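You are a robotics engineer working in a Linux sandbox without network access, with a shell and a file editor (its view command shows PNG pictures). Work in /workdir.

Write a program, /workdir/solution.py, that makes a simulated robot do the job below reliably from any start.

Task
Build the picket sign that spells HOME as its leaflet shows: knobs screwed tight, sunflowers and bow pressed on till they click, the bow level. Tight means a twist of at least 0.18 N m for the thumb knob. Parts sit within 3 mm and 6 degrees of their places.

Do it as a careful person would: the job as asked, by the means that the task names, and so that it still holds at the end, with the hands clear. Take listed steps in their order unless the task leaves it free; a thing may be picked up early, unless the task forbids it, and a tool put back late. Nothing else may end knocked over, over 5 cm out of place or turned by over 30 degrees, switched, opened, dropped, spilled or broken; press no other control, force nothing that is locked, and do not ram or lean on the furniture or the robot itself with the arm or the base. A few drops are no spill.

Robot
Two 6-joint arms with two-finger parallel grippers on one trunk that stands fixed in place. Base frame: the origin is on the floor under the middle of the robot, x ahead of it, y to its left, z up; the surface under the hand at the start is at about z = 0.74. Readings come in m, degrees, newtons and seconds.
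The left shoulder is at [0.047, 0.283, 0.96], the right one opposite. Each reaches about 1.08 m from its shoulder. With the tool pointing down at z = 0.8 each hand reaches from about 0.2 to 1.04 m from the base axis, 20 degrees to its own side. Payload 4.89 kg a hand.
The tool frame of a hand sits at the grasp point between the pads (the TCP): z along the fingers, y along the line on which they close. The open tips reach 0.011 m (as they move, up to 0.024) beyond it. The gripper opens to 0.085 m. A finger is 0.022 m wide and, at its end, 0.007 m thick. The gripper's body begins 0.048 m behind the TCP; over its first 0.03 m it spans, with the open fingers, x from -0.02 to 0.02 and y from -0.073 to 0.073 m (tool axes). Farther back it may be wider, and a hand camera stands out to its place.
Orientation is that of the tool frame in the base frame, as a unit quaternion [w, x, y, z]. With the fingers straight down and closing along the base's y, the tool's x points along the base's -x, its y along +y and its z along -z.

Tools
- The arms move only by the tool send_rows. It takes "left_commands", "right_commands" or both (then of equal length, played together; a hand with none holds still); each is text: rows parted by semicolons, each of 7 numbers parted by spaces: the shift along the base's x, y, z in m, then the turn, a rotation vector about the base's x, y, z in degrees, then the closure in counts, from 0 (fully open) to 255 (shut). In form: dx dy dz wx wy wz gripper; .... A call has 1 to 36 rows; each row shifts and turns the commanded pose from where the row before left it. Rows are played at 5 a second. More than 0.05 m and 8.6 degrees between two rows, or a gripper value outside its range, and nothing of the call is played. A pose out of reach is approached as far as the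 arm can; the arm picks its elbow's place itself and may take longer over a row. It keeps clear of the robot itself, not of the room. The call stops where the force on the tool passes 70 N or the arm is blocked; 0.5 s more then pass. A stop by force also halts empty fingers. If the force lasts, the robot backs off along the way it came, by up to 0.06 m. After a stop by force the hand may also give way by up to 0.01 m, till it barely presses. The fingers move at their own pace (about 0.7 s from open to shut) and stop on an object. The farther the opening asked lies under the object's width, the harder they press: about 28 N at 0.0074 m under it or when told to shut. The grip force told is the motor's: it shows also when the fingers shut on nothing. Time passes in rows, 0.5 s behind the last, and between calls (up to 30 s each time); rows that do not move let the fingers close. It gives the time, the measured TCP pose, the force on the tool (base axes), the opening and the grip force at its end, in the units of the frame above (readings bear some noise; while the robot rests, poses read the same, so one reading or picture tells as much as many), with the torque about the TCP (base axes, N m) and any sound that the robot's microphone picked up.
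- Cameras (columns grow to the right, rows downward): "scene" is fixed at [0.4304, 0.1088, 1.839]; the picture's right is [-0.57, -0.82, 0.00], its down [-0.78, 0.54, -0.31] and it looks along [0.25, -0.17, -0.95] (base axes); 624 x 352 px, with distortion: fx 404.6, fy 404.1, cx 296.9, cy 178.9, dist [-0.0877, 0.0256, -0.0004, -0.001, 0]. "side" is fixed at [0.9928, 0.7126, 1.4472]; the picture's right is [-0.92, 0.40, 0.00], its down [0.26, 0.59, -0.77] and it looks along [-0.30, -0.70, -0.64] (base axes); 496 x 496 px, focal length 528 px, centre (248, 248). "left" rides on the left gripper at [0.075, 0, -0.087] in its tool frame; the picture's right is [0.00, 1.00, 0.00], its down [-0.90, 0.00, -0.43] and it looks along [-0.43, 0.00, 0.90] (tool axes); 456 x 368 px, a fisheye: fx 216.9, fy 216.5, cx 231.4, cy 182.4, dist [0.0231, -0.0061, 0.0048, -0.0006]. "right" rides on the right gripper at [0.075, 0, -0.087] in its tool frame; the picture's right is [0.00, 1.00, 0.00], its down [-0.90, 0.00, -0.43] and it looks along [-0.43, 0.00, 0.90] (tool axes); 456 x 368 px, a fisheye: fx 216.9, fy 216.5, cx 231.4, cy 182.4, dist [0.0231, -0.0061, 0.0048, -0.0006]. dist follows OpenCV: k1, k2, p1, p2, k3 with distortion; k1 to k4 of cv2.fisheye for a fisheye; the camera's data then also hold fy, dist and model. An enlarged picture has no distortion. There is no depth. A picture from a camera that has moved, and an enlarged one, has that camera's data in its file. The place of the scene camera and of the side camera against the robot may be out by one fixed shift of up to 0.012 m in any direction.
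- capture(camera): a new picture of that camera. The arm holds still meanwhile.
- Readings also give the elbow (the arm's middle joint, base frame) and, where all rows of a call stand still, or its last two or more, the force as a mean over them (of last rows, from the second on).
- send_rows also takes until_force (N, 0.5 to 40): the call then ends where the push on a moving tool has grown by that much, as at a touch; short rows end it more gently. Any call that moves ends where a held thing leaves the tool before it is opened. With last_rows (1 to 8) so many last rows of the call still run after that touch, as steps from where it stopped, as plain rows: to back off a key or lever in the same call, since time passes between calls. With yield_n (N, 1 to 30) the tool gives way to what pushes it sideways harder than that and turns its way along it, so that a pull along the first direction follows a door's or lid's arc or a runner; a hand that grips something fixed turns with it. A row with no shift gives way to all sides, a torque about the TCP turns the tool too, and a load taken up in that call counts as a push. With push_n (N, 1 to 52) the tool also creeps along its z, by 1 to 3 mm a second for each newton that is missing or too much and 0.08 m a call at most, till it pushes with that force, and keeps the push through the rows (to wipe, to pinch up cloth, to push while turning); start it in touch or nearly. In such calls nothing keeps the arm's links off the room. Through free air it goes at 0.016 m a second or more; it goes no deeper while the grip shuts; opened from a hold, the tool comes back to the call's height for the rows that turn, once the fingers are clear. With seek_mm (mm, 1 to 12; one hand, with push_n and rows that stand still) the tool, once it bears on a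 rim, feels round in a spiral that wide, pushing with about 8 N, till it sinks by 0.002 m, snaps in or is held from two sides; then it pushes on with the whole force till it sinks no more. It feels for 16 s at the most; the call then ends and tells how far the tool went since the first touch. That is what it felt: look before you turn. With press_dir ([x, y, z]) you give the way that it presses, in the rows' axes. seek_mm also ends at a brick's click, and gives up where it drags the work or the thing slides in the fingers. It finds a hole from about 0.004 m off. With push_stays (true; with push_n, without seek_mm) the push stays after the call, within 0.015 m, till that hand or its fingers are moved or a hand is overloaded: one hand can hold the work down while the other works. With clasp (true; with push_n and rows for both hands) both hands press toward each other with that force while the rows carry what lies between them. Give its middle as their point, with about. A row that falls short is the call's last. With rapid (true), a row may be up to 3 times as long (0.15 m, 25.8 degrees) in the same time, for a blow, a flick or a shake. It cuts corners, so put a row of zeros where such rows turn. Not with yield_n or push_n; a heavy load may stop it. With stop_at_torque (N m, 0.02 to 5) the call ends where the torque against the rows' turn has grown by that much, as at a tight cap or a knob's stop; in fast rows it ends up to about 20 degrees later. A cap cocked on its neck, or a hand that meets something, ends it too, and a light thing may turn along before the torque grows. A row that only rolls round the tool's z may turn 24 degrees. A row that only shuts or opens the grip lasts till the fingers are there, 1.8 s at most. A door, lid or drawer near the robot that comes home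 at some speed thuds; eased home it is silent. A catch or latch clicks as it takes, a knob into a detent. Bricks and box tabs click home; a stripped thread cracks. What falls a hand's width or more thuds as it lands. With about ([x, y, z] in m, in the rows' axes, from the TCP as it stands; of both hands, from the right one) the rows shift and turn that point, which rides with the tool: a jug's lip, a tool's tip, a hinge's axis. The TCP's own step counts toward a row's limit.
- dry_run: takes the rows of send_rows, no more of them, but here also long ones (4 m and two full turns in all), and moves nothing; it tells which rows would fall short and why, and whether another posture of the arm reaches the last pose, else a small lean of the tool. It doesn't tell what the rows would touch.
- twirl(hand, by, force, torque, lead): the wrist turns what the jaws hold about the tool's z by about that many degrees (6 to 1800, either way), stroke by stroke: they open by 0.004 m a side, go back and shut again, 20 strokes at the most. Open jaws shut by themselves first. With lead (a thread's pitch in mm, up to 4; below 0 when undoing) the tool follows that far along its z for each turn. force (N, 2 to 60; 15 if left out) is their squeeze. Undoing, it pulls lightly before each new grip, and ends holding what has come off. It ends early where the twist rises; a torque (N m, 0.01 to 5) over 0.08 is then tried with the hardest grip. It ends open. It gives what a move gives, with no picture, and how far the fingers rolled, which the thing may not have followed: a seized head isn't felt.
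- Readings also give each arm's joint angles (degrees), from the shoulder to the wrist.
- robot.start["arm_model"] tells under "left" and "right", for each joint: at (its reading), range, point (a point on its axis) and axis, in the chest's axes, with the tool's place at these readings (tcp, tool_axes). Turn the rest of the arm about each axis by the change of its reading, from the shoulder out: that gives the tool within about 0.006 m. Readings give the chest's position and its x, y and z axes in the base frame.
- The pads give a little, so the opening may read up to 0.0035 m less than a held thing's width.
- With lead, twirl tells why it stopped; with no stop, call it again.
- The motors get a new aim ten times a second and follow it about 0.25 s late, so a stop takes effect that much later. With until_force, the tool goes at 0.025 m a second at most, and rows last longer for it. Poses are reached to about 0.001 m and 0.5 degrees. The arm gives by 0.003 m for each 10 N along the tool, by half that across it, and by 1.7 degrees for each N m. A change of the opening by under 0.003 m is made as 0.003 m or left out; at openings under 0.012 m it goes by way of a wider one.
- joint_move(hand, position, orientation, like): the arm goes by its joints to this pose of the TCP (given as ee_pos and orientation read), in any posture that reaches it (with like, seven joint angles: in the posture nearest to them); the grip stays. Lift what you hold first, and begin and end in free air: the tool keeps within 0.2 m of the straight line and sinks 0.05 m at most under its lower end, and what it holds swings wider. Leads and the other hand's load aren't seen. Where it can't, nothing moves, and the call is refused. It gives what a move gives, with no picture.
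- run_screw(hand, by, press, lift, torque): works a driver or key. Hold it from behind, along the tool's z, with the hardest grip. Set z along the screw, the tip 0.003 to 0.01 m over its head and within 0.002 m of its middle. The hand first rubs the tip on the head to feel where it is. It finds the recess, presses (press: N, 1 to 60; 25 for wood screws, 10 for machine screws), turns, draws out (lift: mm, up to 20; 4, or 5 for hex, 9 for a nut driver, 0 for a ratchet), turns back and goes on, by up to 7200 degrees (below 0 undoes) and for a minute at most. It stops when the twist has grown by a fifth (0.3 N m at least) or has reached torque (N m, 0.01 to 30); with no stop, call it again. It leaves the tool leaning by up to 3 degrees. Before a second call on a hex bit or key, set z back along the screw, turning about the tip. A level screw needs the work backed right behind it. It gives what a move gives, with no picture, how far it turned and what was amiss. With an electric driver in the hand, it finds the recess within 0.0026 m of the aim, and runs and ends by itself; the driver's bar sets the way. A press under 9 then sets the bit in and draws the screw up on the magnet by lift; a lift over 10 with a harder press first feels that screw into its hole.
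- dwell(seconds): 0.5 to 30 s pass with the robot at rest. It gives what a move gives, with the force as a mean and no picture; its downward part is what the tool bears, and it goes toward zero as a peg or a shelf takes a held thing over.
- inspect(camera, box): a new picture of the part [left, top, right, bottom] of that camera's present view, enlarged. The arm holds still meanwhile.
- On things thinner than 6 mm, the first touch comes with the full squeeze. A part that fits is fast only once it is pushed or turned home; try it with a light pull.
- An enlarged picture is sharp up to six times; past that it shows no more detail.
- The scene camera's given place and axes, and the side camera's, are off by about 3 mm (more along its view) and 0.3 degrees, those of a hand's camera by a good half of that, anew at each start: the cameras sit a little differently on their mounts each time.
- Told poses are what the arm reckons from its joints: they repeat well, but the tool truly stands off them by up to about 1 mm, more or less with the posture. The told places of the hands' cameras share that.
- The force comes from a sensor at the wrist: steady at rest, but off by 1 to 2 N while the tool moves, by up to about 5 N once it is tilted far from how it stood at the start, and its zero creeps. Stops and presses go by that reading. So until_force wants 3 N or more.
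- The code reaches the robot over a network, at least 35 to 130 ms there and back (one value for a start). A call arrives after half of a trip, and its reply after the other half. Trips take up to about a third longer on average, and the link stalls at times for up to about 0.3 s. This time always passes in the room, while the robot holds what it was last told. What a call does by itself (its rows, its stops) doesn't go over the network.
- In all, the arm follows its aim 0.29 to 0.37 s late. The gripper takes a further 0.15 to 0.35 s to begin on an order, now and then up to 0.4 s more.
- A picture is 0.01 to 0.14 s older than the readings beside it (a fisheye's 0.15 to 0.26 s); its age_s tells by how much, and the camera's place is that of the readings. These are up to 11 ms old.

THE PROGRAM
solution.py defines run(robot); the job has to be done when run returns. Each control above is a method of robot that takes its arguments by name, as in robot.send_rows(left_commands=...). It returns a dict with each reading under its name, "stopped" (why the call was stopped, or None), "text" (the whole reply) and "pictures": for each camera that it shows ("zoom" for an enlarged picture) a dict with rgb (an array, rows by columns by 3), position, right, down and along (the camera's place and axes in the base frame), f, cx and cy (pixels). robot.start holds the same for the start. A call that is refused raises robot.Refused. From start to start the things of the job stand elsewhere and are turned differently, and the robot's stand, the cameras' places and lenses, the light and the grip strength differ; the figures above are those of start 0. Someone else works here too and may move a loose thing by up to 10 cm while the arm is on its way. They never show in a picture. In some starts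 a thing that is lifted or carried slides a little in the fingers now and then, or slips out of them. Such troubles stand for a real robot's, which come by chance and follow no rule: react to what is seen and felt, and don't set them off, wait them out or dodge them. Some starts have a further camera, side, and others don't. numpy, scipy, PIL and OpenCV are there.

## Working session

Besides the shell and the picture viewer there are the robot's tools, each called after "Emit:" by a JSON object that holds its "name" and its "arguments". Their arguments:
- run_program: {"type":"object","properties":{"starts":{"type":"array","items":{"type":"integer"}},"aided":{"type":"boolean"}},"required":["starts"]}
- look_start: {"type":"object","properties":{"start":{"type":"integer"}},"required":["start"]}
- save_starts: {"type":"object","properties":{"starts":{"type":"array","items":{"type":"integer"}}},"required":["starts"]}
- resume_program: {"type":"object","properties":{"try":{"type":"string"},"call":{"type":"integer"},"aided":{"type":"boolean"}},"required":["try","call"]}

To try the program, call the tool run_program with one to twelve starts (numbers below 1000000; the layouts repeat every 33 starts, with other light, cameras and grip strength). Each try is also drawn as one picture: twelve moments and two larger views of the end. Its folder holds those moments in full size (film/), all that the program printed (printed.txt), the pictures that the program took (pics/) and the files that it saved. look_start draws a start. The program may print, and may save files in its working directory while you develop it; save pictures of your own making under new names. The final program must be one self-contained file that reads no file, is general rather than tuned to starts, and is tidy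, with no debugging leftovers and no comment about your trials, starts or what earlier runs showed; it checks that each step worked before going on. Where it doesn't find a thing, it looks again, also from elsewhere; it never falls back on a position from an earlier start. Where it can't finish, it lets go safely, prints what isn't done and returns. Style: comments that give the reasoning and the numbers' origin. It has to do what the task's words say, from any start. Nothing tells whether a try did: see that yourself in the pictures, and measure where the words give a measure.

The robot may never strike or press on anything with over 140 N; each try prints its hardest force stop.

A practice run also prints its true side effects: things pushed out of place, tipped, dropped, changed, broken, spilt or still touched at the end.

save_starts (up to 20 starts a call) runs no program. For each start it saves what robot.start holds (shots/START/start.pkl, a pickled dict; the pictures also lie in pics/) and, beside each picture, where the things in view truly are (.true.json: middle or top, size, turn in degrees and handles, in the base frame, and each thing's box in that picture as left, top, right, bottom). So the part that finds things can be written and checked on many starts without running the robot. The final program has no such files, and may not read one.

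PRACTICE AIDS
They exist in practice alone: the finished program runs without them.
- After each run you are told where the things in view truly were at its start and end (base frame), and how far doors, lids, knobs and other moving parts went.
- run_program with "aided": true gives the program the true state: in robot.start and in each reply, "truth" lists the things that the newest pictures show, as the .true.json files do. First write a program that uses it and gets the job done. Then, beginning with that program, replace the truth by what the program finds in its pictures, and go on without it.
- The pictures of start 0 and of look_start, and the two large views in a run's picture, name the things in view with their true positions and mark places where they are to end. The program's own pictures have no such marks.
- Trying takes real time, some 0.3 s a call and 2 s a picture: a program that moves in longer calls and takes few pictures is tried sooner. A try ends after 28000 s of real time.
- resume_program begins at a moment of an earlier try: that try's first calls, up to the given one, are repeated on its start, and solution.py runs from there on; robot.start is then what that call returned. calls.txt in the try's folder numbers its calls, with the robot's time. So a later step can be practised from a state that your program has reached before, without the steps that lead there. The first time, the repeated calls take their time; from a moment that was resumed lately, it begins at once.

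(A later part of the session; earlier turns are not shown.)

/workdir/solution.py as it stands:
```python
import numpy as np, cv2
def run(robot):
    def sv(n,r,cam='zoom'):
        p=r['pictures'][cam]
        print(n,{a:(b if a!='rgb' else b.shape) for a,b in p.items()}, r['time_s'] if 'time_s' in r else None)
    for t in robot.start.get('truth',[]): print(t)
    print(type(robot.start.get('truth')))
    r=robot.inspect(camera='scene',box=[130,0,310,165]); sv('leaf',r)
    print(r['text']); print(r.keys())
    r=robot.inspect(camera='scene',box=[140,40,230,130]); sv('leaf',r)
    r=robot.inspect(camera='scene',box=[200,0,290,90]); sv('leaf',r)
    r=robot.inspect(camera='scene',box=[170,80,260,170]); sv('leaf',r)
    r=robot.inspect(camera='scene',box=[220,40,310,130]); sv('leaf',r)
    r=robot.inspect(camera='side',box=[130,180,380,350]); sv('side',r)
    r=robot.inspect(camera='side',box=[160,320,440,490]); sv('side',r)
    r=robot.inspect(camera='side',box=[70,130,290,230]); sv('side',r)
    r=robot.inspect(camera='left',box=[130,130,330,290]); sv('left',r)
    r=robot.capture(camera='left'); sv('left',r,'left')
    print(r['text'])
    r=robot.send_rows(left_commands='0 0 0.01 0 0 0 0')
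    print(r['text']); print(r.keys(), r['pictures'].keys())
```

```bash
cd /workdir; ls -R runs/002_start0; cat runs/002_start0/printed.txt | cut -c1-420 | head -40; cat runs/002_start0/calls.txt
```

```text
runs/002_start0:
calls.txt
film
film.png
pics
printed.txt
solution.py

runs/002_start0/film:
00_0s.png
01_0s.png
02_0s.png
03_0s.png
04_0s.png
05_0s.png
06_2s.png
07_2s.png
08_2s.png
09_2s.png
10_2s.png
11_2s.png

runs/002_start0/pics:
000_left.json
000_left.png
000_right.json
000_right.png
000_scene.json
000_scene.png
000_side.json
000_side.png
001_zoom.json
001_zoom.png
002_zoom.json
002_zoom.png
003_zoom.json
003_zoom.png
004_zoom.json
004_zoom.png
005_zoom.json
005_zoom.png
006_zoom.json
006_zoom.png
007_zoom.json
007_zoom.png
008_zoom.json
008_zoom.png
009_zoom.json
009_zoom.png
010_left.json
010_left.png
{'name': 'sign back', 'centre': [0.7, -0.015, 0.769], 'size': [0.29, 0.197, 0.04], 'yaw': -90.0, 'tilt': 0, 'foot_top_z': [0.749, 0.789]}
{'name': 'white picket', 'centre': [0.646, 0.37, 0.765], 'size': [0.052, 0.213, 0.016], 'yaw': -90.0, 'tilt': 0, 'foot_top_z': [0.757, 0.773]}
{'name': 'green picket', 'centre': [0.646, 0.285, 0.765], 'size': [0.052, 0.213, 0.016], 'yaw': -90.0, 'tilt': 0, 'foot_top_z': [0.757, 0.773]}
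{'name': 'white picket', 'centre': [0.646, -0.315, 0.765], 'size': [0.052, 0.213, 0.016], 'yaw': -90.0, 'tilt': 0, 'foot_top_z': [0.757, 0.773]}
{'name': 'green picket', 'centre': [0.646, -0.4, 0.765], 'size': [0.052, 0.213, 0.016], 'yaw': -90.0, 'tilt': 0, 'foot_top_z': [0.757, 0.773]}
{'name': 'cross rail', 'centre': [0.547, -0.015, 0.761], 'size': [0.27, 0.026, 0.009], 'yaw': -90.0, 'tilt': 0, 'foot_top_z': [0.757, 0.766]}
{'name': 'cross rail', 'centre': [0.85, -0.015, 0.761], 'size': [0.27, 0.026, 0.009], 'yaw': -90.0, 'tilt': 0, 'foot_top_z': [0.757, 0.766]}
{'name': 'letter h plaque', 'centre': [0.877, 0.279, 0.757], 'size': [0.05, 0.056, 0.016], 'yaw': 34.0, 'tilt': 14, 'foot_top_z': [0.74, 0.774]}
{'name': 'wreath plaque', 'centre': [0.82, 0.37, 0.765], 'size': [0.05, 0.056, 0.032], 'yaw': -90.0, 'tilt': 0, 'foot_top_z': [0.749, 0.781]}
{'name': 'letter m plaque', 'centre': [0.843, -0.289, 0.757], 'size': [0.05, 0.056, 0.016], 'yaw': -79.0, 'tilt': 0, 'foot_top_z': [0.749, 0.765]}
{'name': 'letter e plaque', 'centre': [0.901, -0.382, 0.753], 'size': [0.05, 0.056, 0.016], 'yaw': -111.0, 'tilt': 9, 'foot_top_z': [0.74, 0.767]}
{'name': 'thumb knob', 'centre': [0.546, 0.159, 0.758], 'size': [0.027, 0.027, 0.018], 'yaw': -160.0, 'tilt': 0, 'foot_top_z': [0.749, 0.767]}
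{'name': 'sunflower button', 'centre': [0.69, 0.195, 0.759], 'size': [0.037, 0.037, 0.021], 'yaw': -90.0, 'tilt': 0, 'foot_top_z': [0.749, 0.77]}
{'name': 'thumb knob', 'centre': [0.613, 0.221, 0.758], 'size': [0.027, 0.027, 0.018], 'yaw': -156.0, 'tilt': 0, 'foot_top_z': [0.749, 0.767]}
{'name': 'sunflower button', 'centre': [0.755, 0.195, 0.759], 'size': [0.037, 0.037, 0.021], 'yaw': -90.0, 'tilt': 0, 'foot_top_z': [0.749, 0.77]}
{'name': 'thumb knob', 'centre': [0.538, -0.21, 0.758], 'size': [0.027, 0.027, 0.018], 'yaw': -124.0, 'tilt': 0, 'foot_top_z': [0.749, 0.767]}
<class 'list'>
leaf {'position': array([0.4304, 0.1088, 1.839 ]), 'right': array([-0.5662, -0.8243,  0.    ]), 'down': array([-0.7848,  0.5391, -0.3058]), 'along': array([ 0.2521, -0.1732, -0.9521]), 'f': 831.1, 'cx': 474.6, 'cy': 378.7, 'age_s': 0.041, 'rgb': (350, 624, 3)} None
2.05 times; it has an f, cx and cy of its own
dict_keys(['stopped', 'text', '2.05 times; it has an f, cx and cy of its own', 'truth', 'pictures'])
leaf {'position': array([0.4304, 0.1088, 1.839 ]), 'right': array([-0.5662, -0.8243,  0.    ]), 'down': array([-0.7848,  0.5391, -0.3058]), 'along': array([ 0.2521, -0.1732, -0.9521]), 'f': 1524.0, 'cx': 740.1, 'cy': 535.2, 'age_s': 0.047, 'rgb': (350, 624, 3)} None
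leaf {'position': array([0.4304, 0.1088, 1.839 ]), 'right': array([-0.5662, -0.8243,  0.    ]), 'down': array([-0.7848,  0.5391, -0.3058]), 'along': array([ 0.2521, -0.1732, -0.9521]), 'f': 1516.7, 'cx': 510.1, 'cy': 685.2, 'age_s': 0.024, 'rgb': (350, 624, 3)} None
leaf {'position': array([0.4304, 0.1088, 1.839 ]), 'right': array([-0.5662, -0.8243,  0.    ]), 'down': array([-0.7848,  0.5391, -0.3058]), 'along': array([ 0.2521, -0.1732, -0.9521]), 'f': 1551.0, 'cx': 628.8, 'cy': 384.2, 'age_s': 0.05, 'rgb': (350, 624, 3)} None
leaf {'position': array([0.4304, 0.1088, 1.839 ]), 'right': array([-0.5662, -0.8243,  0.    ]), 'down': array([-0.7848,  0.5391, -0.3058]), 'along': array([ 0.2521, -0.1732, -0.9521]), 'f': 1543.4, 'cx': 434.9, 'cy': 537.2, 'age_s': 0.049, 'rgb': (350, 624, 3)} None
side {'position': array([0.9928, 0.7126, 1.4472]), 'right': array([-0.9173,  0.3982,  0.    ]), 'down': array([ 0.256 ,  0.5898, -0.7659]), 'along': array([-0.305 , -0.7026, -0.643 ]), 'f': 1047.1, 'cx': 234.1, 'cy': 214.3, 'age_s': 0.019, 'rgb': (496, 496, 3)} None
side {'position': array([0.9928, 0.7126, 1.4472]), 'right': array([-0.9173,  0.3982,  0.    ]), 'down': array([ 0.256 ,  0.5898, -0.7659]), 'along': array([-0.305 , -0.7026, -0.643 ]), 'f': 934.9, 'cx': 155.9, 'cy': 56.7, 'age_s': 0.026, 'rgb': (496, 496, 3)} None
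side {'position': array([0.9928, 0.7126, 1.4472]), 'right': array([-0.9173,  0.3982,  0.    ]), 'down': array([ 0.256 ,  0.5898, -0.7659]), 'along': array([-0.305 , -0.7026, -0.643 ]), 'f': 1189.9, 'cx': 401.3, 'cy': 401.3, 'age_s': 0.035, 'rgb': (496, 496, 3)} None
left {'position': array([0.4315, 0.2407, 1.1453]), 'right': array([-2.e-04,  1.e+00,  6.e-04]), 'down': array([ 0.9029, -0.    ,  0.4298]), 'along': array([ 4.298e-01,  6.000e-04, -9.029e-01]), 'f': 422.1, 'cx': 231.6, 'cy': 160.5, 'age_s': 0.207, 'rgb': (456, 456, 3)} None
left {'position': array([0.4315, 0.2407, 1.1453]), 'right': array([-2.e-04,  1.e+00,  6.e-04]), 'down': array([ 0.9029, -0.    ,  0.4298]), 'along': array([ 4.298e-01,  6.000e-04, -9.029e-01]), 'f': 216.9, 'cx': 231.4, 'cy': 182.4, 'fy': 216.5, 'dist': array([ 0.0231, -0.0061,  0.0048, -0.0006]), 'model': 'fisheye', 'age_s': 0.213, 'rgb': (368, 456, 3)} None
taken
time_s: 2.1
left_ee_pos: [0.5058, 0.2416, 1.068]
left_orientation: [0.0, 0.0, 1.0, 0.0]
left_ft_force: [0.2, -0.2, -0.4]
left_ft_torque: [0.03, 0.04, -0.01]
left_width: 0.0851
left_grasp_force: 0.0
left_joint angles: [5.6, -3.2, 0.0, 104.1, 100.9, 90.0, 5.6]
left_elbow: [0.0358, 0.4151, 1.384]
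right_ee_pos: [0.6329, -0.2357, 1.0159]
1 0.1 s inspect
2 0.2 s inspect
3 0.3 s inspect
4 0.5 s inspect
5 0.6 s inspect
6 0.7 s inspect
7 0.9 s inspect
8 1.0 s inspect
9 1.1 s inspect
10 1.2 s capture
11 2.1 s send_rows
```

```bash
cd /workdir; cat > mont.py <<'E'
import sys,cv2,numpy as np
def mont(files,out,cols=2,scale=1.0):
    ims=[cv2.imread(f) if isinstance(f,str) else f for f in files]
    h=max(i.shape[0] for i in ims); w=max(i.shape[1] for i in ims)
    rows=(len(ims)+cols-1)//cols
    M=np.zeros((rows*h,cols*w,3),np.uint8)
    for k,i in enumerate(ims):
        M[k//cols*h:k//cols*h+i.shape[0],k%cols*w:k%cols*w+i.shape[1]]=i
    if scale!=1: M=cv2.resize(M,None,fx=scale,fy=scale,interpolation=cv2.INTER_CUBIC if scale>1 else cv2.INTER_AREA)
    cv2.imwrite(out,M)
if __name__=='__main__':
    mont(sys.argv[4:],sys.argv[1],int(sys.argv[2]),float(sys.argv[3]))
E
python3 mont.py m.png 2 1.4 runs/002_start0/pics/00[2345]_zoom.png;python3 mont.py m2.png 2 1.4 runs/002_start0/pics/00[6789]_zoom.png
```

```text
(no output)
```

View /workdir/m.png

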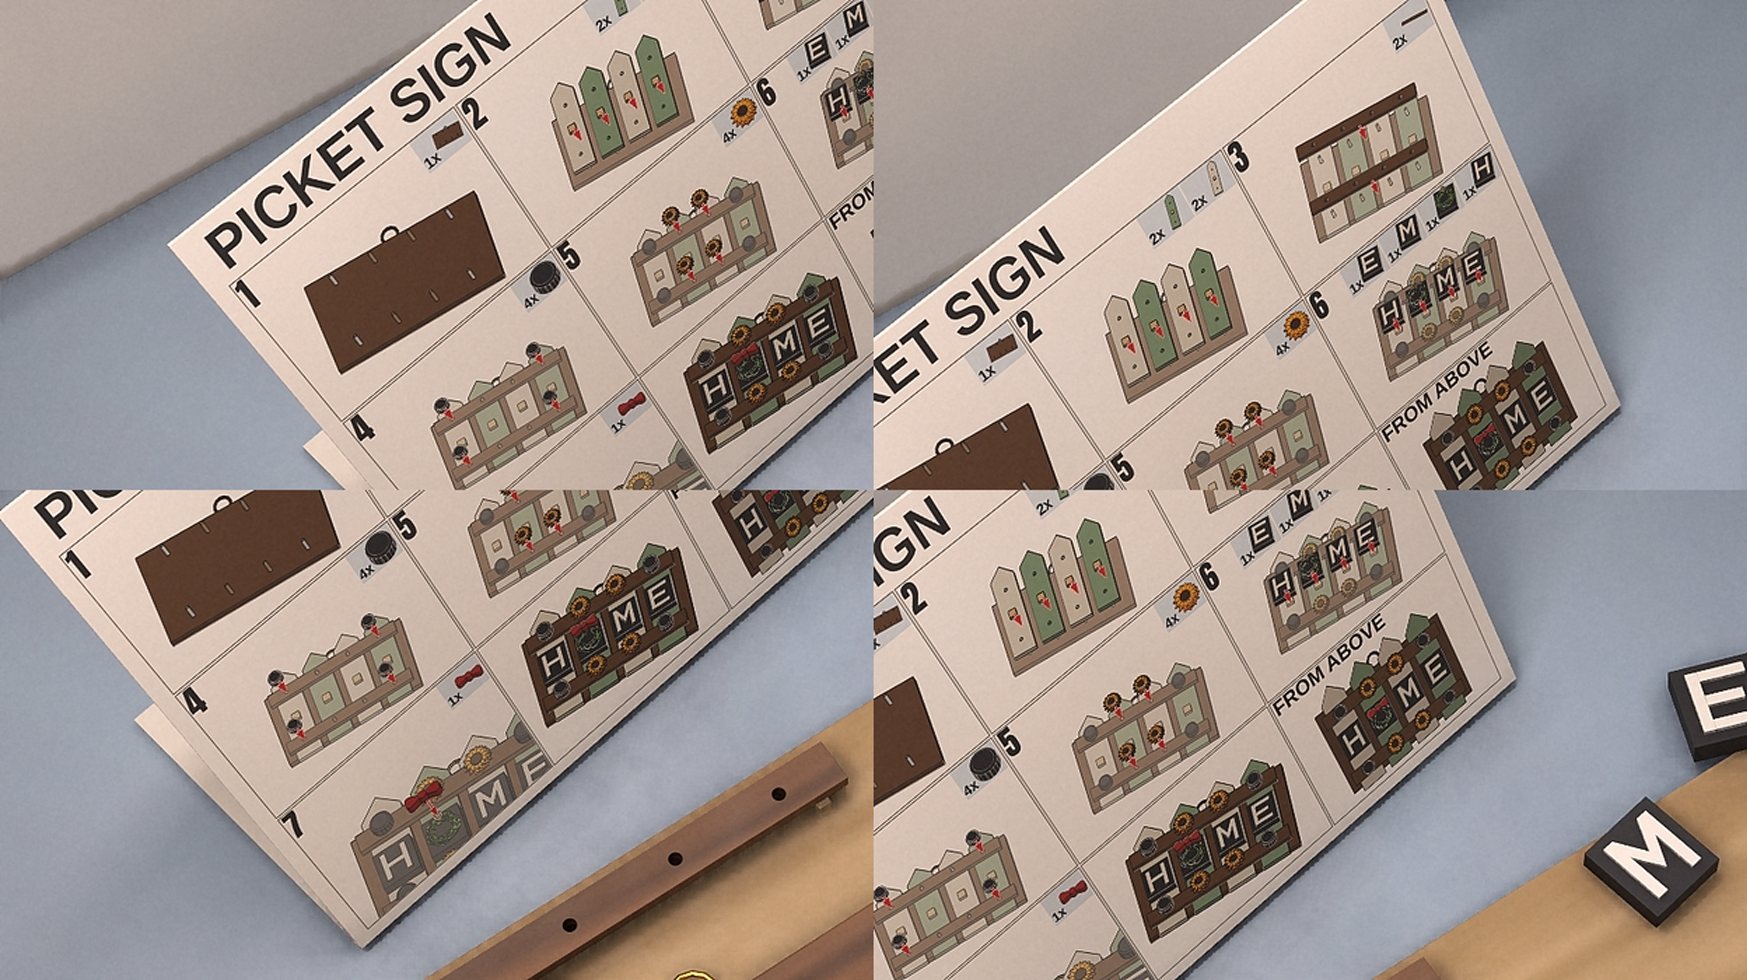

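View /workdir/m2.png

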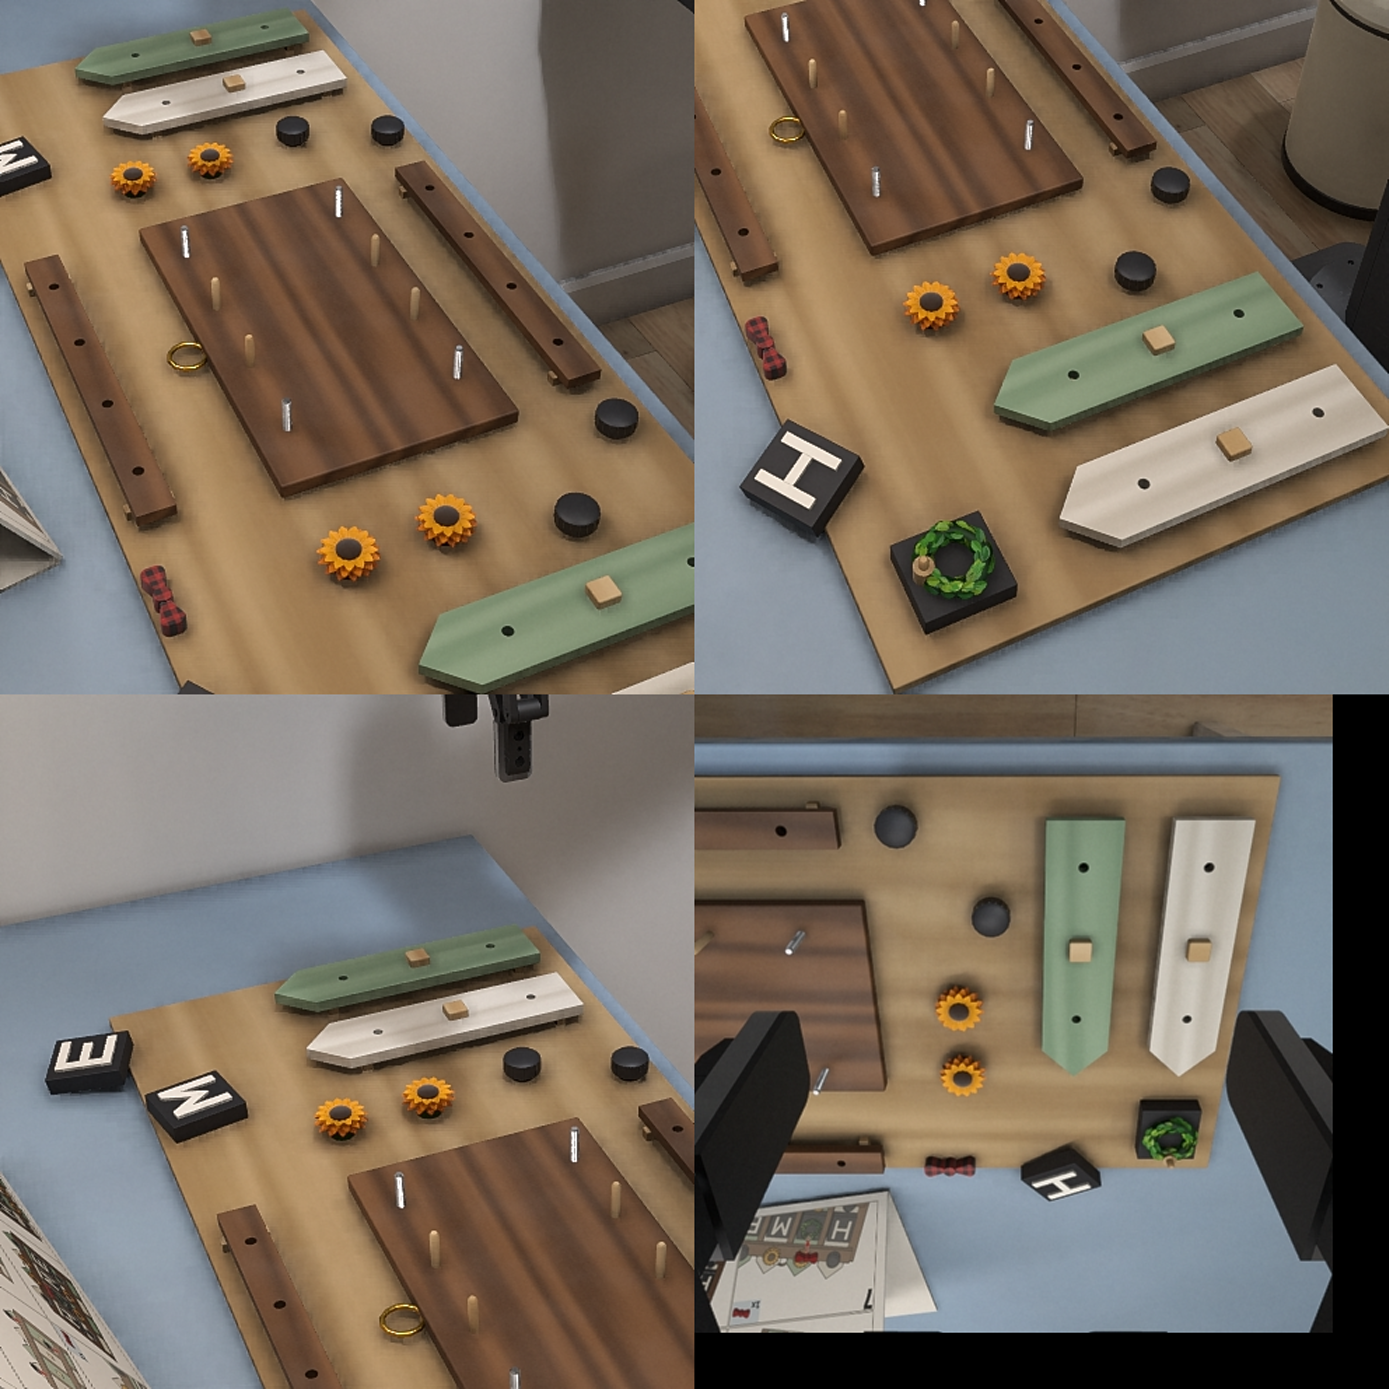

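```bash
cd /workdir; python3 - <<'E'
import json,glob,pickle,numpy as np
np.set_printoptions(precision=3,suppress=True)
for s in range(20):
    seen={}
    for f in sorted(glob.glob(f'shots/{s}/pics/*.true.json')):
        for t in json.load(open(f))['things']:
            seen[(t['name'],tuple(t['centre']))]=t
    d=pickle.load(open(f'shots/{s}/start.pkl','rb'))
    print('==',s,list(d['pictures']),d['left_ee_pos'],d['right_ee_pos'],d['left_orientation'],d['chest position'], round(d['pictures']['left']['f']),d['pictures']['left']['rgb'].shape)
    out=[]
    for k in sorted(seen):
        t=seen[k]
        n=''.join(w[0] for w in t['name'].split()) if 'letter' not in t['name'] else t['name'][7].upper()
        if t['name']=='sign back': n='BACK'
        if t['name']=='wreath plaque': n='W'
        out.append(f"{n}({t['centre'][0]:.2f},{t['centre'][1]:.2f},{t['centre'][2]*1000-740:.0f}|{t['yaw']:.0f}"+(f",T{t['tilt']}" if t['tilt'] else '')+")")
    print(' '.join(out))
E
```

```text
== 0 ['scene', 'right', 'left', 'side'] [0.5059, 0.2414, 1.0585] [0.6329, -0.2357, 1.0159] [0.0, 0.0, 1.0, 0.0] [0.0001, -0.0, 0.9601] 217 (368, 456, 3)
cr(0.55,-0.01,21|-90) cr(0.85,-0.01,21|-90) gp(0.65,-0.40,25|-90) gp(0.65,0.28,25|-90) E(0.90,-0.38,13|-111,T9) H(0.88,0.28,17|34,T14) M(0.84,-0.29,17|-79) BACK(0.70,-0.01,29|-90) sb(0.69,0.20,19|-90) sb(0.76,0.20,19|-90) tk(0.54,-0.21,18|-124) tk(0.55,0.16,18|-160) tk(0.61,0.22,18|-156) wp(0.65,-0.32,25|-90) wp(0.65,0.37,25|-90) W(0.82,0.37,25|-90)
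== 1 ['scene', 'right', 'left', 'side'] [0.6067, 0.2009, 1.0599] [0.6448, -0.2879, 1.0354] [0.001, 0.002, 1.0, 0.001] [-0.0, -0.0001, 0.9599] 217 (368, 456, 3)
cr(0.49,0.02,21|-90) cr(0.80,0.02,21|-90) gp(0.61,0.32,25|-98) gp(0.69,-0.40,21|-86,T19) E(0.89,-0.36,8|109) H(0.77,0.32,17|-90) M(0.87,-0.22,8|-88) BACK(0.65,0.02,29|-90) sb(0.62,0.20,19|75) sb(0.69,0.25,19|-12) tk(0.49,0.19,18|-173) tk(0.57,0.23,18|-90) tk(0.61,-0.17,18|158) wp(0.59,-0.28,25|-90) wp(0.60,0.42,25|82) W(0.77,0.41,25|-90)
== 2 ['scene', 'right', 'left', 'side'] [0.5681, 0.1688, 1.048] [0.5334, -0.2803, 0.9964] [-0.001, 0.0, 1.0, 0.0] [-0.0, -0.0, 0.9599] 217 (368, 456, 3)
cr(0.60,-0.07,21|-90) cr(0.90,-0.07,21|-90) gp(0.70,0.23,25|-90) gp(0.70,-0.50,19|71,T8) E(0.97,-0.38,8|178) H(0.91,0.23,17|-88) M(0.93,-0.27,15|177,T16) BACK(0.75,-0.07,29|-90) sb(0.66,0.14,19|83) sb(0.74,0.14,19|-90) tk(0.57,0.17,18|-88) tk(0.60,-0.26,18|-67) tk(0.61,0.13,18|-102) wp(0.70,-0.36,25|-90) wp(0.70,0.32,25|-90) W(0.87,0.32,25|-90)
== 3 ['scene', 'right', 'left', 'side'] [0.5628, 0.2841, 1.0324] [0.5646, -0.3143, 1.0685] [0.0, -0.001, 1.0, 0.0] [0.0, 0.0001, 0.9601] 217 (368, 456, 3)
cr(0.55,-0.01,21|-90) cr(0.85,-0.01,21|-90) gp(0.65,0.28,25|-90) gp(0.77,-0.44,17|-59,T7) E(0.84,-0.29,17|-126) H(0.82,0.28,17|-90) M(0.96,-0.29,8|-67) BACK(0.70,-0.01,29|-90) sb(0.69,0.20,19|-90) sb(0.75,0.22,19|-38) tk(0.52,0.21,18|157) tk(0.53,-0.22,18|-104) tk(0.63,0.16,18|75) wp(0.65,0.37,25|-90) wp(0.65,-0.32,25|-90) W(0.80,0.38,25|13)
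== 4 ['scene', 'right', 'left', 'side'] [0.6482, 0.2605, 1.0624] [0.5765, -0.1549, 1.0836] [0.0, 0.0, 1.0, 0.0] [-0.0001, -0.0001, 0.96] 217 (368, 456, 3)
cr(0.55,0.04,21|-90) cr(0.85,0.04,21|-90) gp(0.65,0.34,25|-90) gp(0.72,-0.37,25|-84) E(1.03,-0.21,8|-26) H(0.82,0.34,17|-90) M(0.89,-0.37,15|-81,T13) BACK(0.70,0.04,29|-90) sb(0.70,0.25,19|-4) sb(0.76,0.24,19|-90) tk(0.52,-0.15,18|71) tk(0.55,0.21,18|-26) tk(0.56,0.26,18|-2) wp(0.61,0.43,25|80) wp(0.70,-0.26,25|-103,T4) W(0.85,0.42,25|-63)
== 5 ['scene', 'right', 'left', 'side'] [0.6141, 0.2709, 1.0346] [0.5654, -0.2621, 1.0575] [-0.001, 0.0, 1.0, -0.001] [0.0001, -0.0, 0.9601] 217 (368, 456, 3)
cr(0.45,-0.01,21|-90) cr(0.75,-0.01,21|-90) gp(0.54,-0.45,18|-124,T7) gp(0.55,0.28,25|-90) E(0.82,-0.41,8|-56) H(0.77,0.29,17|139) M(0.83,-0.29,8|-63) BACK(0.60,-0.01,29|-90) sb(0.42,0.23,19|4) sb(0.66,0.20,19|-90) tk(0.43,-0.24,18|142) tk(0.47,0.21,18|175) tk(0.56,0.21,18|35) wp(0.55,-0.32,25|-90) wp(0.55,0.37,25|-90) W(0.72,0.37,25|-90)
== 6 ['scene', 'right', 'left', 'side'] [0.6578, 0.3276, 1.085] [0.5547, -0.2688, 1.0045] [-0.001, 0.0, 1.0, 0.0] [-0.0001, -0.0002, 0.9599] 217 (368, 456, 3)
cr(0.55,-0.01,21|-90) cr(0.85,-0.01,21|-90) gp(0.65,-0.40,25|-90) gp(0.65,0.28,25|-90) E(0.89,-0.42,15|44,T10) H(0.82,0.28,17|-90) M(0.82,-0.22,17|152) BACK(0.70,-0.01,29|-90) sb(0.63,0.17,19|5) sb(0.76,0.20,19|-90) tk(0.51,0.28,13|176,T51) tk(0.54,-0.21,18|85) tk(0.55,0.23,18|100) wp(0.65,-0.32,25|-90) wp(0.66,0.37,25|90) W(0.88,0.38,24|142,T14)
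== 7 ['scene', 'right', 'left', 'side'] [0.5913, 0.1869, 1.0956] [0.5296, -0.1837, 1.0713] [0.0, 0.0, 1.0, 0.0] [-0.0001, -0.0, 0.96] 217 (368, 456, 3)
cr(0.50,-0.01,21|-90) cr(0.80,-0.01,21|-90) gp(0.60,-0.40,25|-90) gp(0.60,0.28,25|-90) E(0.81,-0.44,17|-147) H(0.77,0.28,17|-90) M(0.89,-0.27,8|39) BACK(0.65,-0.01,29|-90) sb(0.63,0.17,19|132) sb(0.70,0.22,19|-176) tk(0.47,-0.23,18|136) tk(0.57,0.20,18|-90) tk(0.64,0.23,18|59) wp(0.60,-0.32,25|-90) wp(0.60,0.37,25|-90) W(0.77,0.37,25|-90)
== 8 ['scene', 'right', 'left', 'side'] [0.5262, 0.1941, 1.0239] [0.5573, -0.2577, 1.0335] [-0.001, -0.002, 1.0, -0.001] [-0.0, -0.0, 0.9602] 217 (368, 456, 3)
cr(0.65,-0.07,21|-90) cr(0.95,-0.07,21|-90) gp(0.75,0.23,25|-90) gp(0.78,-0.49,21|-52,T7) E(0.96,-0.30,17|94) H(0.92,0.23,17|9) M(1.00,-0.48,14|-65,T9) BACK(0.80,-0.07,29|-90) sb(0.79,0.14,19|-90) sb(0.85,0.14,19|-90) tk(0.61,0.18,13|134,T48) tk(0.62,-0.31,18|-116) tk(0.72,0.16,18|-65) wp(0.75,-0.36,25|-90) wp(0.75,0.32,25|-90) W(0.94,0.31,25|58)
== 9 ['scene', 'right', 'left', 'side'] [0.5394, 0.1529, 1.0464] [0.679, -0.406, 1.0604] [0.0, 0.0, 1.0, 0.0] [0.0, -0.0003, 0.9601] 217 (368, 456, 3)
cr(0.50,-0.07,21|-90) cr(0.80,-0.07,21|-90) gp(0.60,-0.45,25|-90) gp(0.60,0.23,25|-90) E(0.83,-0.35,16|-57,T12) H(0.83,0.23,16|156,T13) M(0.75,-0.40,17|-2) BACK(0.65,-0.07,29|-90) sb(0.64,0.14,19|-90) sb(0.70,0.14,19|-90) tk(0.47,-0.26,18|34) tk(0.50,0.18,18|94) tk(0.55,0.11,18|-97) wp(0.60,-0.36,25|-90) wp(0.60,0.32,25|-90) W(0.82,0.32,25|-117)
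== 10 ['scene', 'right', 'left', 'side'] [0.684, 0.3035, 1.0329] [0.6762, -0.2809, 1.0466] [0.0, 0.0, 1.0, 0.0] [0.0002, 0.0001, 0.96] 217 (368, 456, 3)
cr(0.55,-0.01,21|-90) cr(0.85,-0.01,21|-90) gp(0.65,0.28,25|-90) gp(0.67,-0.40,23|88,T3) E(0.85,-0.28,17|89) H(0.82,0.28,17|-90) M(0.95,-0.30,8|-129) BACK(0.70,-0.01,29|-90) sb(0.69,0.20,19|-90) sb(0.76,0.20,19|-90) tk(0.55,0.15,18|-103) tk(0.58,-0.26,18|-17) tk(0.62,0.20,18|-90) wp(0.65,-0.32,25|-90) wp(0.65,0.37,25|-90) W(0.80,0.37,25|99)
== 11 ['scene', 'right', 'left', 'side'] [0.6322, 0.2601, 1.0255] [0.5607, -0.2551, 0.9982] [0.0, -0.001, 1.0, 0.0] [-0.0001, -0.0001, 0.96] 217 (368, 456, 3)
cr(0.60,-0.07,21|-90) cr(0.90,-0.07,21|-90) gp(0.65,-0.49,19|118,T10) gp(0.70,0.23,25|-90) E(0.85,-0.44,17|167) H(0.90,0.24,17|144) M(0.95,-0.41,13|-7,T10) BACK(0.75,-0.07,29|-90) sb(0.74,0.14,19|-90) sb(0.81,0.14,19|-90) tk(0.59,0.17,18|-8) tk(0.61,-0.29,18|146) tk(0.65,0.17,18|-171) wp(0.66,0.33,22|-72,T3) wp(0.70,-0.36,25|-90) W(0.90,0.34,25|171)
== 12 ['scene', 'right', 'left', 'side'] [0.6637, 0.2517, 1.0462] [0.6491, -0.2946, 1.0254] [0.0, 0.0, 1.0, 0.0] [0.0, 0.0, 0.9599] 217 (368, 456, 3)
cr(0.50,-0.01,21|-90) cr(0.80,-0.01,21|-90) gp(0.60,-0.40,25|-90) gp(0.60,0.28,25|-90) E(0.83,-0.32,16|81,T14) H(0.77,0.28,17|-90) M(0.81,-0.44,17|168) BACK(0.65,-0.01,29|-90) sb(0.64,0.20,19|-90) sb(0.70,0.20,19|-90) tk(0.48,-0.25,18|148) tk(0.49,0.17,18|106) tk(0.51,0.23,18|13) wp(0.60,-0.32,25|-90) wp(0.60,0.37,25|-90) W(0.79,0.39,25|-159)
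== 13 ['scene', 'right', 'left', 'side'] [0.6308, 0.2801, 1.0278] [0.5716, -0.3069, 1.0404] [0.0, 0.0, 1.0, 0.0] [-0.0, 0.0001, 0.9599] 217 (368, 456, 3)
cr(0.50,-0.01,21|-90) cr(0.80,-0.01,21|-90) gp(0.60,0.28,25|-90) gp(0.61,-0.40,25|-90) E(0.82,-0.37,17|-92) H(0.78,0.29,17|64) M(0.80,-0.21,17|-153) BACK(0.65,-0.01,29|-90) sb(0.63,0.22,19|-152) sb(0.70,0.20,19|-90) tk(0.46,0.33,13|-96,T51) tk(0.50,-0.20,18|-167) tk(0.57,0.16,18|-100) wp(0.60,-0.32,25|-90) wp(0.60,0.37,25|-90) W(0.83,0.37,24|-96,T17)
== 14 ['scene', 'right', 'left', 'side'] [0.4981, 0.2572, 1.0762] [0.5295, -0.1848, 1.0205] [0.001, 0.0, 1.0, -0.001] [-0.0002, -0.0001, 0.96] 217 (368, 456, 3)
cr(0.40,0.04,21|-90) cr(0.70,0.04,21|-90) gp(0.50,0.34,25|-90) gp(0.51,-0.35,25|-96) E(0.71,-0.27,17|51) H(0.72,0.33,17|2) M(0.68,-0.39,17|-115) BACK(0.55,0.04,29|-90) sb(0.38,0.20,19|90) sb(0.60,0.22,19|-96) tk(0.38,0.28,18|-127) tk(0.38,-0.17,18|-149) tk(0.48,0.28,18|-172) wp(0.50,-0.27,25|-90) wp(0.50,0.42,25|-90) W(0.70,0.42,25|-143)
== 15 ['scene', 'right', 'left', 'side'] [0.6413, 0.1911, 1.052] [0.6487, -0.3134, 1.0276] [0.0, -0.001, 1.0, 0.0] [-0.0001, 0.0002, 0.96] 217 (368, 456, 3)
cr(0.60,-0.01,21|-90) cr(0.90,-0.01,21|-90) gp(0.70,0.28,25|-90) gp(0.70,-0.40,25|-90) E(0.91,-0.33,17|-58) H(0.87,0.28,17|-90) M(1.03,-0.39,8|-17) BACK(0.75,-0.01,29|-90) sb(0.74,0.21,19|149) sb(0.81,0.20,19|-90) tk(0.57,0.18,18|-172) tk(0.58,-0.20,18|152) tk(0.66,0.22,18|-119) wp(0.70,0.37,25|-90) wp(0.70,-0.32,25|-90) W(0.91,0.38,25|-44)
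== 16 ['scene', 'right', 'left', 'side'] [0.5662, 0.2685, 1.0426] [0.6614, -0.3035, 0.9931] [0.0, -0.001, 1.0, 0.0] [-0.0, -0.0, 0.96] 217 (368, 456, 3)
cr(0.55,0.04,21|-90) cr(0.85,0.04,21|-90) gp(0.65,0.34,25|-90) gp(0.66,-0.39,19|68,T10) E(0.82,-0.20,17|73) H(0.82,0.34,17|-90) M(1.00,-0.24,8|-154) BACK(0.70,0.04,29|-90) sb(0.69,0.26,19|-84) sb(0.76,0.24,19|-90) tk(0.53,-0.20,18|-78) tk(0.57,0.26,18|-36) tk(0.62,0.24,18|-90) wp(0.65,-0.27,25|-90) wp(0.66,0.43,25|-72) W(0.85,0.43,25|71)
== 17 ['scene', 'right', 'left', 'side'] [0.6127, 0.2284, 1.0195] [0.6461, -0.2754, 0.9991] [0.0, 0.0, 1.0, 0.0] [0.0, -0.0001, 0.9599] 217 (368, 456, 3)
cr(0.55,-0.01,21|-90) cr(0.85,-0.01,21|-90) gp(0.65,-0.40,25|-90) gp(0.65,0.28,25|-90) E(0.86,-0.32,17|71) H(0.85,0.27,17|-60) M(0.99,-0.35,8|-7) BACK(0.70,-0.01,29|-90) sb(0.53,0.16,19|123) sb(0.74,0.20,19|9) tk(0.52,0.23,18|-29) tk(0.56,-0.19,18|-67) tk(0.58,0.23,18|-123) wp(0.65,-0.32,25|-90) wp(0.65,0.37,25|-90) W(0.81,0.39,25|-151)
== 18 ['scene', 'right', 'left', 'side'] [0.5367, 0.1624, 1.0308] [0.5604, -0.3958, 1.0716] [0.0, -0.001, 1.0, 0.0] [-0.0001, 0.0, 0.9599] 217 (368, 456, 3)
cr(0.60,-0.12,21|-90) cr(0.90,-0.12,21|-90) gp(0.70,0.18,25|-90) gp(0.70,-0.50,25|-90) E(1.03,-0.41,8|-52) H(0.93,0.17,17|-161,T16) M(0.90,-0.54,17|22) BACK(0.75,-0.12,29|-90) sb(0.74,0.10,19|-90) sb(0.81,0.10,19|-90) tk(0.63,0.08,18|18) tk(0.63,-0.35,18|70) tk(0.69,0.12,18|148) wp(0.70,0.27,25|-90) wp(0.70,-0.41,25|-90) W(0.91,0.28,25|-109)
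== 19 ['scene', 'right', 'left', 'side'] [0.6596, 0.1664, 1.0446] [0.7123, -0.304, 1.0031] [0.0, -0.001, 1.0, 0.0] [0.0, 0.0, 0.96] 217 (368, 456, 3)
cr(0.55,-0.07,21|-90) cr(0.85,-0.07,21|-90) gp(0.65,0.23,25|-90) gp(0.65,-0.45,25|-90) E(0.83,-0.28,17|64) H(0.82,0.23,17|-90) M(0.84,-0.42,17|-20) BACK(0.70,-0.07,29|-90) sb(0.69,0.14,19|-90) sb(0.76,0.14,19|-90) tk(0.52,0.16,18|120) tk(0.52,-0.30,18|89) tk(0.62,0.14,18|-90) wp(0.65,0.32,25|-90) wp(0.65,-0.36,25|-90) W(0.85,0.33,25|73)
```

```bash
cd /workdir; mkdir -p dev; cat > dev/base0.py <<'E'
import numpy as np, cv2, pickle, time
from scipy.spatial.transform import Rotation as Rot
np.set_printoptions(precision=4,suppress=True,linewidth=200)
def rz(d): return Rot.from_euler('z',d,degrees=True).as_matrix()
def ry(d): return Rot.from_euler('y',d,degrees=True).as_matrix()
def rx(d): return Rot.from_euler('x',d,degrees=True).as_matrix()
DOWN=np.diag([-1.,1,-1])
CAM=np.array([0.075,0,-0.087]); AL=np.array([-0.43,0,0.903])
class Arm:
    def __init__(s,robot,side):
        s.r=robot; s.side=side; s.g=0; s.take(robot.start); s.cp,s.cR=s.p.copy(),s.R.copy()
    def take(s,r):
        s.last=r
        s.p=np.array(r[s.side+'_ee_pos']); q=r[s.side+'_orientation']; s.R=Rot.from_quat([q[1],q[2],q[3],q[0]]).as_matrix()
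        s.f=np.array(r[s.side+'_ft_force']); s.t=np.array(r[s.side+'_ft_torque']); s.w=r[s.side+'_width']
    def rows(s,rows,**k):
        txt=';'.join(' '.join('%.5f'%v for v in r[:6])+' %d'%r[6] for r in rows)
        r=s.r.send_rows(**{s.side+'_commands':txt},**k); s.take(r)
        for w in rows:
            s.cp=s.cp+np.array(w[:3]); s.cR=Rot.from_rotvec(w[3:6],degrees=True).as_matrix()@s.cR
        if r['stopped']: print('STOP',r['stopped']); s.cp,s.cR=s.p.copy(),s.R.copy()
        return r
    def go(s,p,R=None,g=None,step=0.04,turn=8.,rest=0,**k):
        if R is None: R=s.cR
        if g is not None: s.g=g
        d=np.array(p)-s.cp; w=Rot.from_matrix(R@s.cR.T).as_rotvec(degrees=True)
        n=int(max(1,np.ceil(np.linalg.norm(d)/step),np.ceil(np.linalg.norm(w)/turn)))
        rows=[list(d/n)+list(w/n)+[s.g]]*n+[[0]*6+[s.g]]*rest
        for i in range(0,len(rows),36): r=s.rows(rows[i:i+36],**k)
        return r
    def show(s,t=''):
        print(t,'t',s.last['time_s'],'p',s.p,'err',(s.p-s.cp)*1000,'Rerr',Rot.from_matrix(s.R@s.cR.T).as_rotvec(degrees=True),'f',s.f,'tq',s.t,'w',s.w,'gf',s.last[s.side+'_grasp_force'])
    def view(s,target,R,dist):
        s.go(np.array(target)-R@(CAM+AL*dist),R,rest=2)
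def proj(c,P):
    d=np.asarray(P,float)-c['position']; x,y,z=d@c['right'],d@c['down'],d@c['along']
    if c.get('model')=='fisheye':
        r=np.hypot(x,y); t=np.arctan2(r,z); k=c['dist']; td=t*(1+k[0]*t**2+k[1]*t**4+k[2]*t**6+k[3]*t**8)
        return np.stack([c['cx']+c['f']*td*x/(r+1e-12),c['cy']+c['fy']*td*y/(r+1e-12)],-1)
    return np.stack([c['cx']+c['f']*x/z,c['cy']+c.get('fy',c['f'])*y/z],-1)
def zoom(robot,side,half,c=(231,182)):
    return robot.inspect(camera=side,box=[int(c[0]-half),int(c[1]-half),int(c[0]+half),int(c[1]+half)])['pictures']['zoom']
E
cat dev/base0.py > solution.py; cat >> solution.py <<'E'
def run(robot):
    L=Arm(robot,'left'); Rr=Arm(robot,'right')
    Rr.go([0.5,-0.45,1.05]); Rr.show()
    L.view([0.7,-0.015,0.76],DOWN@ry(25.5),0.33); L.show()
    zoom(robot,'left',110)
    robot.capture(camera='left')
    for name,t,half in [('stud',[0.643,0.09,0.775],45),('peg',[0.643,0.02,0.775],45),('knob',[0.613,0.221,0.758],45),('sun',[0.69,0.195,0.759],45),('picket',[0.646,0.285,0.765],100),('wreath',[0.82,0.37,0.765],55),('bow',[0.87,0.19,0.755],55),('rail',[0.547,0.09,0.761],70)]:
        L.view(t,DOWN@ry(-20),0.21); L.show(name)
        zoom(robot,'left',half*0.7)
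    L.go(L.cp+[0,0,0.1])
    r=L.go(L.cp,g=255); L.show('shut')
    robot.capture(camera='left')
    for g in (200,150,100,50,0):
        L.go(L.cp,g=g); L.show(str(g))
    print(L.last['text'])
E
```

```text
(no output)
```

Emit:
{"name": "run_program", "arguments": {"starts": [0]}}

```text
start 0: the program ran to its end; ended at 33 s after 28 calls; force stops 0; side effects: none; picture: runs/003_start0/film.png
truly, at the start (base frame, m): sign back middle [0.7, -0.015, 0.769], turned -90.0 degrees; white picket middle [0.646, 0.37, 0.765], turned -90.0 degrees; green picket middle [0.646, 0.285, 0.765], turned -90.0 degrees; white picket middle [0.646, -0.315, 0.765], turned -90.0 degrees; green picket middle [0.646, -0.4, 0.765], turned -90.0 degrees; cross rail middle [0.547, -0.015, 0.761], turned -90.0 degrees; cross rail middle [0.85, -0.015, 0.761], turned -90.0 degrees; letter h plaque middle [0.877, 0.279, 0.757], turned 34.0 degrees; wreath plaque middle [0.82, 0.37, 0.765], turned -90.0 degrees; letter m plaque middle [0.843, -0.289, 0.757], turned -79.0 degrees; letter e plaque middle [0.901, -0.382, 0.753], turned -111.0 degrees; thumb knob middle [0.546, 0.159, 0.758], turned -160.0 degrees; sunflower button middle [0.69, 0.195, 0.759], turned -90.0 degrees; thumb knob middle [0.613, 0.221, 0.758], turned -156.0 degrees; sunflower button middle [0.755, 0.195, 0.759], turned -90.0 degrees; thumb knob middle [0.538, -0.21, 0.758], turned -124.0 degrees
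truly, at the end (base frame, m): sign back middle [0.7, -0.015, 0.769], turned -90.0 degrees; white picket middle [0.646, 0.37, 0.765], turned -90.0 degrees; green picket middle [0.646, 0.285, 0.765], turned -90.0 degrees; white picket middle [0.646, -0.315, 0.765], turned -90.0 degrees; green picket middle [0.646, -0.4, 0.765], turned -90.0 degrees; cross rail middle [0.547, -0.015, 0.761], turned -90.0 degrees; cross rail middle [0.85, -0.015, 0.761], turned -90.0 degrees; letter h plaque middle [0.877, 0.279, 0.757], turned 34.0 degrees; wreath plaque middle [0.82, 0.37, 0.765], turned -90.0 degrees; letter m plaque middle [0.843, -0.289, 0.757], turned -79.0 degrees; letter e plaque middle [0.901, -0.382, 0.753], turned -111.0 degrees; thumb knob middle [0.546, 0.159, 0.758], turned -160.0 degrees; sunflower button middle [0.69, 0.195, 0.759], turned -90.0 degrees; thumb knob middle [0.613, 0.221, 0.758], turned -156.0 degrees; sunflower button middle [0.755, 0.195, 0.759], turned -90.0 degrees; thumb knob middle [0.538, -0.21, 0.758], turned -124.0 degrees
041 -0.0199] f [ 0.  -0.7 -1.3] tq [ 0.06 -0.1   0.02] w 0.0851 gf 0.0
picket t 15.7 p [0.5854 0.2955 0.859 ] err [-11.1212  10.5      2.7923] Rerr [-0.1128 -1.3167 -0.0199] f [ 0.2 -0.6 -1.2] tq [ 0.06 -0.06  0.01] w 0.0851 gf 0.0
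wreath t 17.9 p [0.7601 0.3813 0.8596] err [-10.4212  11.3      3.3923] Rerr [-0.1128 -1.2041 -0.0199] f [-0.1 -0.7 -1.2] tq [ 0.07 -0.1   0.02] w 0.0851 gf 0.0
bow t 20.2 p [0.8092 0.201  0.8496] err [-11.3212  11.       3.3923] Rerr [-0.0929 -1.3167 -0.1327] f [ 0.3 -0.6 -1.2] tq [ 0.04 -0.03  0.  ] w 0.0851 gf 0.0
rail t 23.3 p [0.4869 0.1009 0.8558] err [-10.6212  10.9      3.5923] Rerr [-0.1128 -1.3167 -0.0199] f [ 0.  -0.6 -1. ] tq [ 0.05 -0.06  0.01] w 0.0851 gf 0.1
shut t 26.4 p [0.4871 0.101  0.9557] err [-10.4212  11.       3.4923] Rerr [-0.1128 -1.2041 -0.0199] f [ 0.1 -0.8 -1.4] tq [ 0.07 -0.07  0.01] w 0.0 gf 22.2
200 t 27.9 p [0.4871 0.101  0.9557] err [-10.4212  11.       3.4923] Rerr [-0.1128 -1.2041 -0.0199] f [ 0.3 -0.8 -1.2] tq [ 0.07 -0.04  0.01] w 0.0181 gf 0.1
150 t 29.4 p [0.4871 0.1011 0.9557] err [-10.4212  11.1      3.4923] Rerr [-0.1128 -1.2041 -0.0199] f [ 0.1 -1.  -1.5] tq [ 0.1  -0.06  0.02] w 0.0348 gf 0.1
100 t 30.7 p [0.4871 0.1011 0.9557] err [-10.4212  11.1      3.4923] Rerr [-0.1128 -1.2041 -0.0199] f [ 0.3 -0.7 -1.4] tq [ 0.05 -0.04  0.  ] w 0.0521 gf 0.1
50 t 32.0 p [0.4871 0.1011 0.9557] err [-10.4212  11.1      3.4923] Rerr [-0.1128 -1.2041 -0.0199] f [ 0.4 -0.9 -1.4] tq [ 0.1  -0.02  0.02] w 0.0688 gf 0.1
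0 t 33.3 p [0.4871 0.101  0.9557] err [-10.4212  11.       3.4923] Rerr [-0.1128 -1.2041 -0.0199] f [ 0.4 -1.  -1. ] tq [ 0.11 -0.01  0.02] w 0.0847 gf 0.1
time_s: 33.3
left_ee_pos: [0.4871, 0.101, 0.9557]
left_orientation: [0.184, 0.0, 0.983, -0.001]
left_ft_force: [0.4, -1.0, -1.0]
left_mean force: [0.33, -0.63, -1.3]
left_ft_torque: [0.11, -0.01, 0.02]
left_width: 0.0847
left_grasp_force: 0.1
left_joint angles: [26.4, 5.1, 0.0, 121.8, 146.1, 99.2, 24.8]
left_elbow: [0.0903, 0.397, 1.3831]
right_ee_pos: [0.4995, -0.4494, 1.0501]
right_orientation: [0.0, -0.001, 1.0, 0.0]
right_ft_force: [-0.4, 0.2, -0.8]
right_mean force: [-0.34, 0.15, -0.7]
right_ft_torque: [-0.03, -0.07, 0.0]
right_width: 0.0851
right_grasp_force: 0.2
right_joint angles: [-21.5, -8.4, 0.0, 111.4, 103.0, 90.0, -21.6]
right_elbow: [0.005, -0.391, 1.3801]
left joints allow a turn about the tool's z of: [200.0, -150.0]
chest position: [0.0001, -0.0, 0.9601]
chest axes: [[1.0, 0.0, 0.0], [0.0, 1.0, 0.0], [0.0, 0.0, 1.0]]
```

```bash
cd /workdir; head -8 runs/003_start0/printed.txt; ls runs/003_start0/pics/*.png; python3 mont.py m.png 4 1 $(ls runs/003_start0/pics/*.png | grep -v /000_)
```

```text
 t 2.1 p [ 0.4994 -0.4496  1.0501] err [-0.6  0.4  0.1] Rerr [ 0.2293 -0.1144  0.    ] f [ 0.   0.4 -0.4] tq [-0.07  0.01 -0.01] w 0.0851 gf 0.0
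 t 5.2 p [ 0.7199 -0.0039  0.9819] err [-10.5506  11.1      2.6623] Rerr [-0.0253 -1.2625 -0.1117] f [-0.3  0.2  1.2] tq [ 0.01 -0.09  0.03] w 0.0851 gf 0.0
stud t 8.0 p [0.5829 0.1005 0.8697] err [-10.6212  10.5      3.4923] Rerr [-0.1128 -1.3167 -0.0199] f [ 0.3 -0.5 -1.4] tq [ 0.05 -0.06  0.  ] w 0.0851 gf 0.1
peg t 9.6 p [0.5827 0.0314 0.8691] err [-10.8212  11.4      2.8923] Rerr [-0.0929 -1.3167 -0.1327] f [ 0.4 -0.3 -1. ] tq [ 0.02 -0.02  0.  ] w 0.0851 gf 0.1
knob t 12.0 p [0.5526 0.2324 0.8528] err [-10.9212  11.4      3.5923] Rerr [-0.1128 -1.3167 -0.0199] f [ 0.2 -0.9 -1. ] tq [ 0.09 -0.04  0.02] w 0.0851 gf 0.0
sun t 13.9 p [0.63   0.2059 0.853 ] err [-10.5212  10.9      2.7923] Rerr [-0.1128 -1.2041 -0.0199] f [ 0.  -0.7 -1.3] tq [ 0.06 -0.1   0.02] w 0.0851 gf 0.0
picket t 15.7 p [0.5854 0.2955 0.859 ] err [-11.1212  10.5      2.7923] Rerr [-0.1128 -1.3167 -0.0199] f [ 0.2 -0.6 -1.2] tq [ 0.06 -0.06  0.01] w 0.0851 gf 0.0
wreath t 17.9 p [0.7601 0.3813 0.8596] err [-10.4212  11.3      3.3923] Rerr [-0.1128 -1.2041 -0.0199] f [-0.1 -0.7 -1.2] tq [ 0.07 -0.1   0.02] w 0.0851 gf 0.0
runs/003_start0/pics/000_left.png
runs/003_start0/pics/000_right.png
runs/003_start0/pics/000_scene.png
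runs/003_start0/pics/000_side.png
runs/003_start0/pics/004_zoom.png
runs/003_start0/pics/005_left.png
runs/003_start0/pics/007_zoom.png
runs/003_start0/pics/009_zoom.png
runs/003_start0/pics/012_zoom.png
runs/003_start0/pics/014_zoom.png
runs/003_start0/pics/016_zoom.png
runs/003_start0/pics/019_zoom.png
runs/003_start0/pics/021_zoom.png
runs/003_start0/pics/024_zoom.png
runs/003_start0/pics/027_left.png
```

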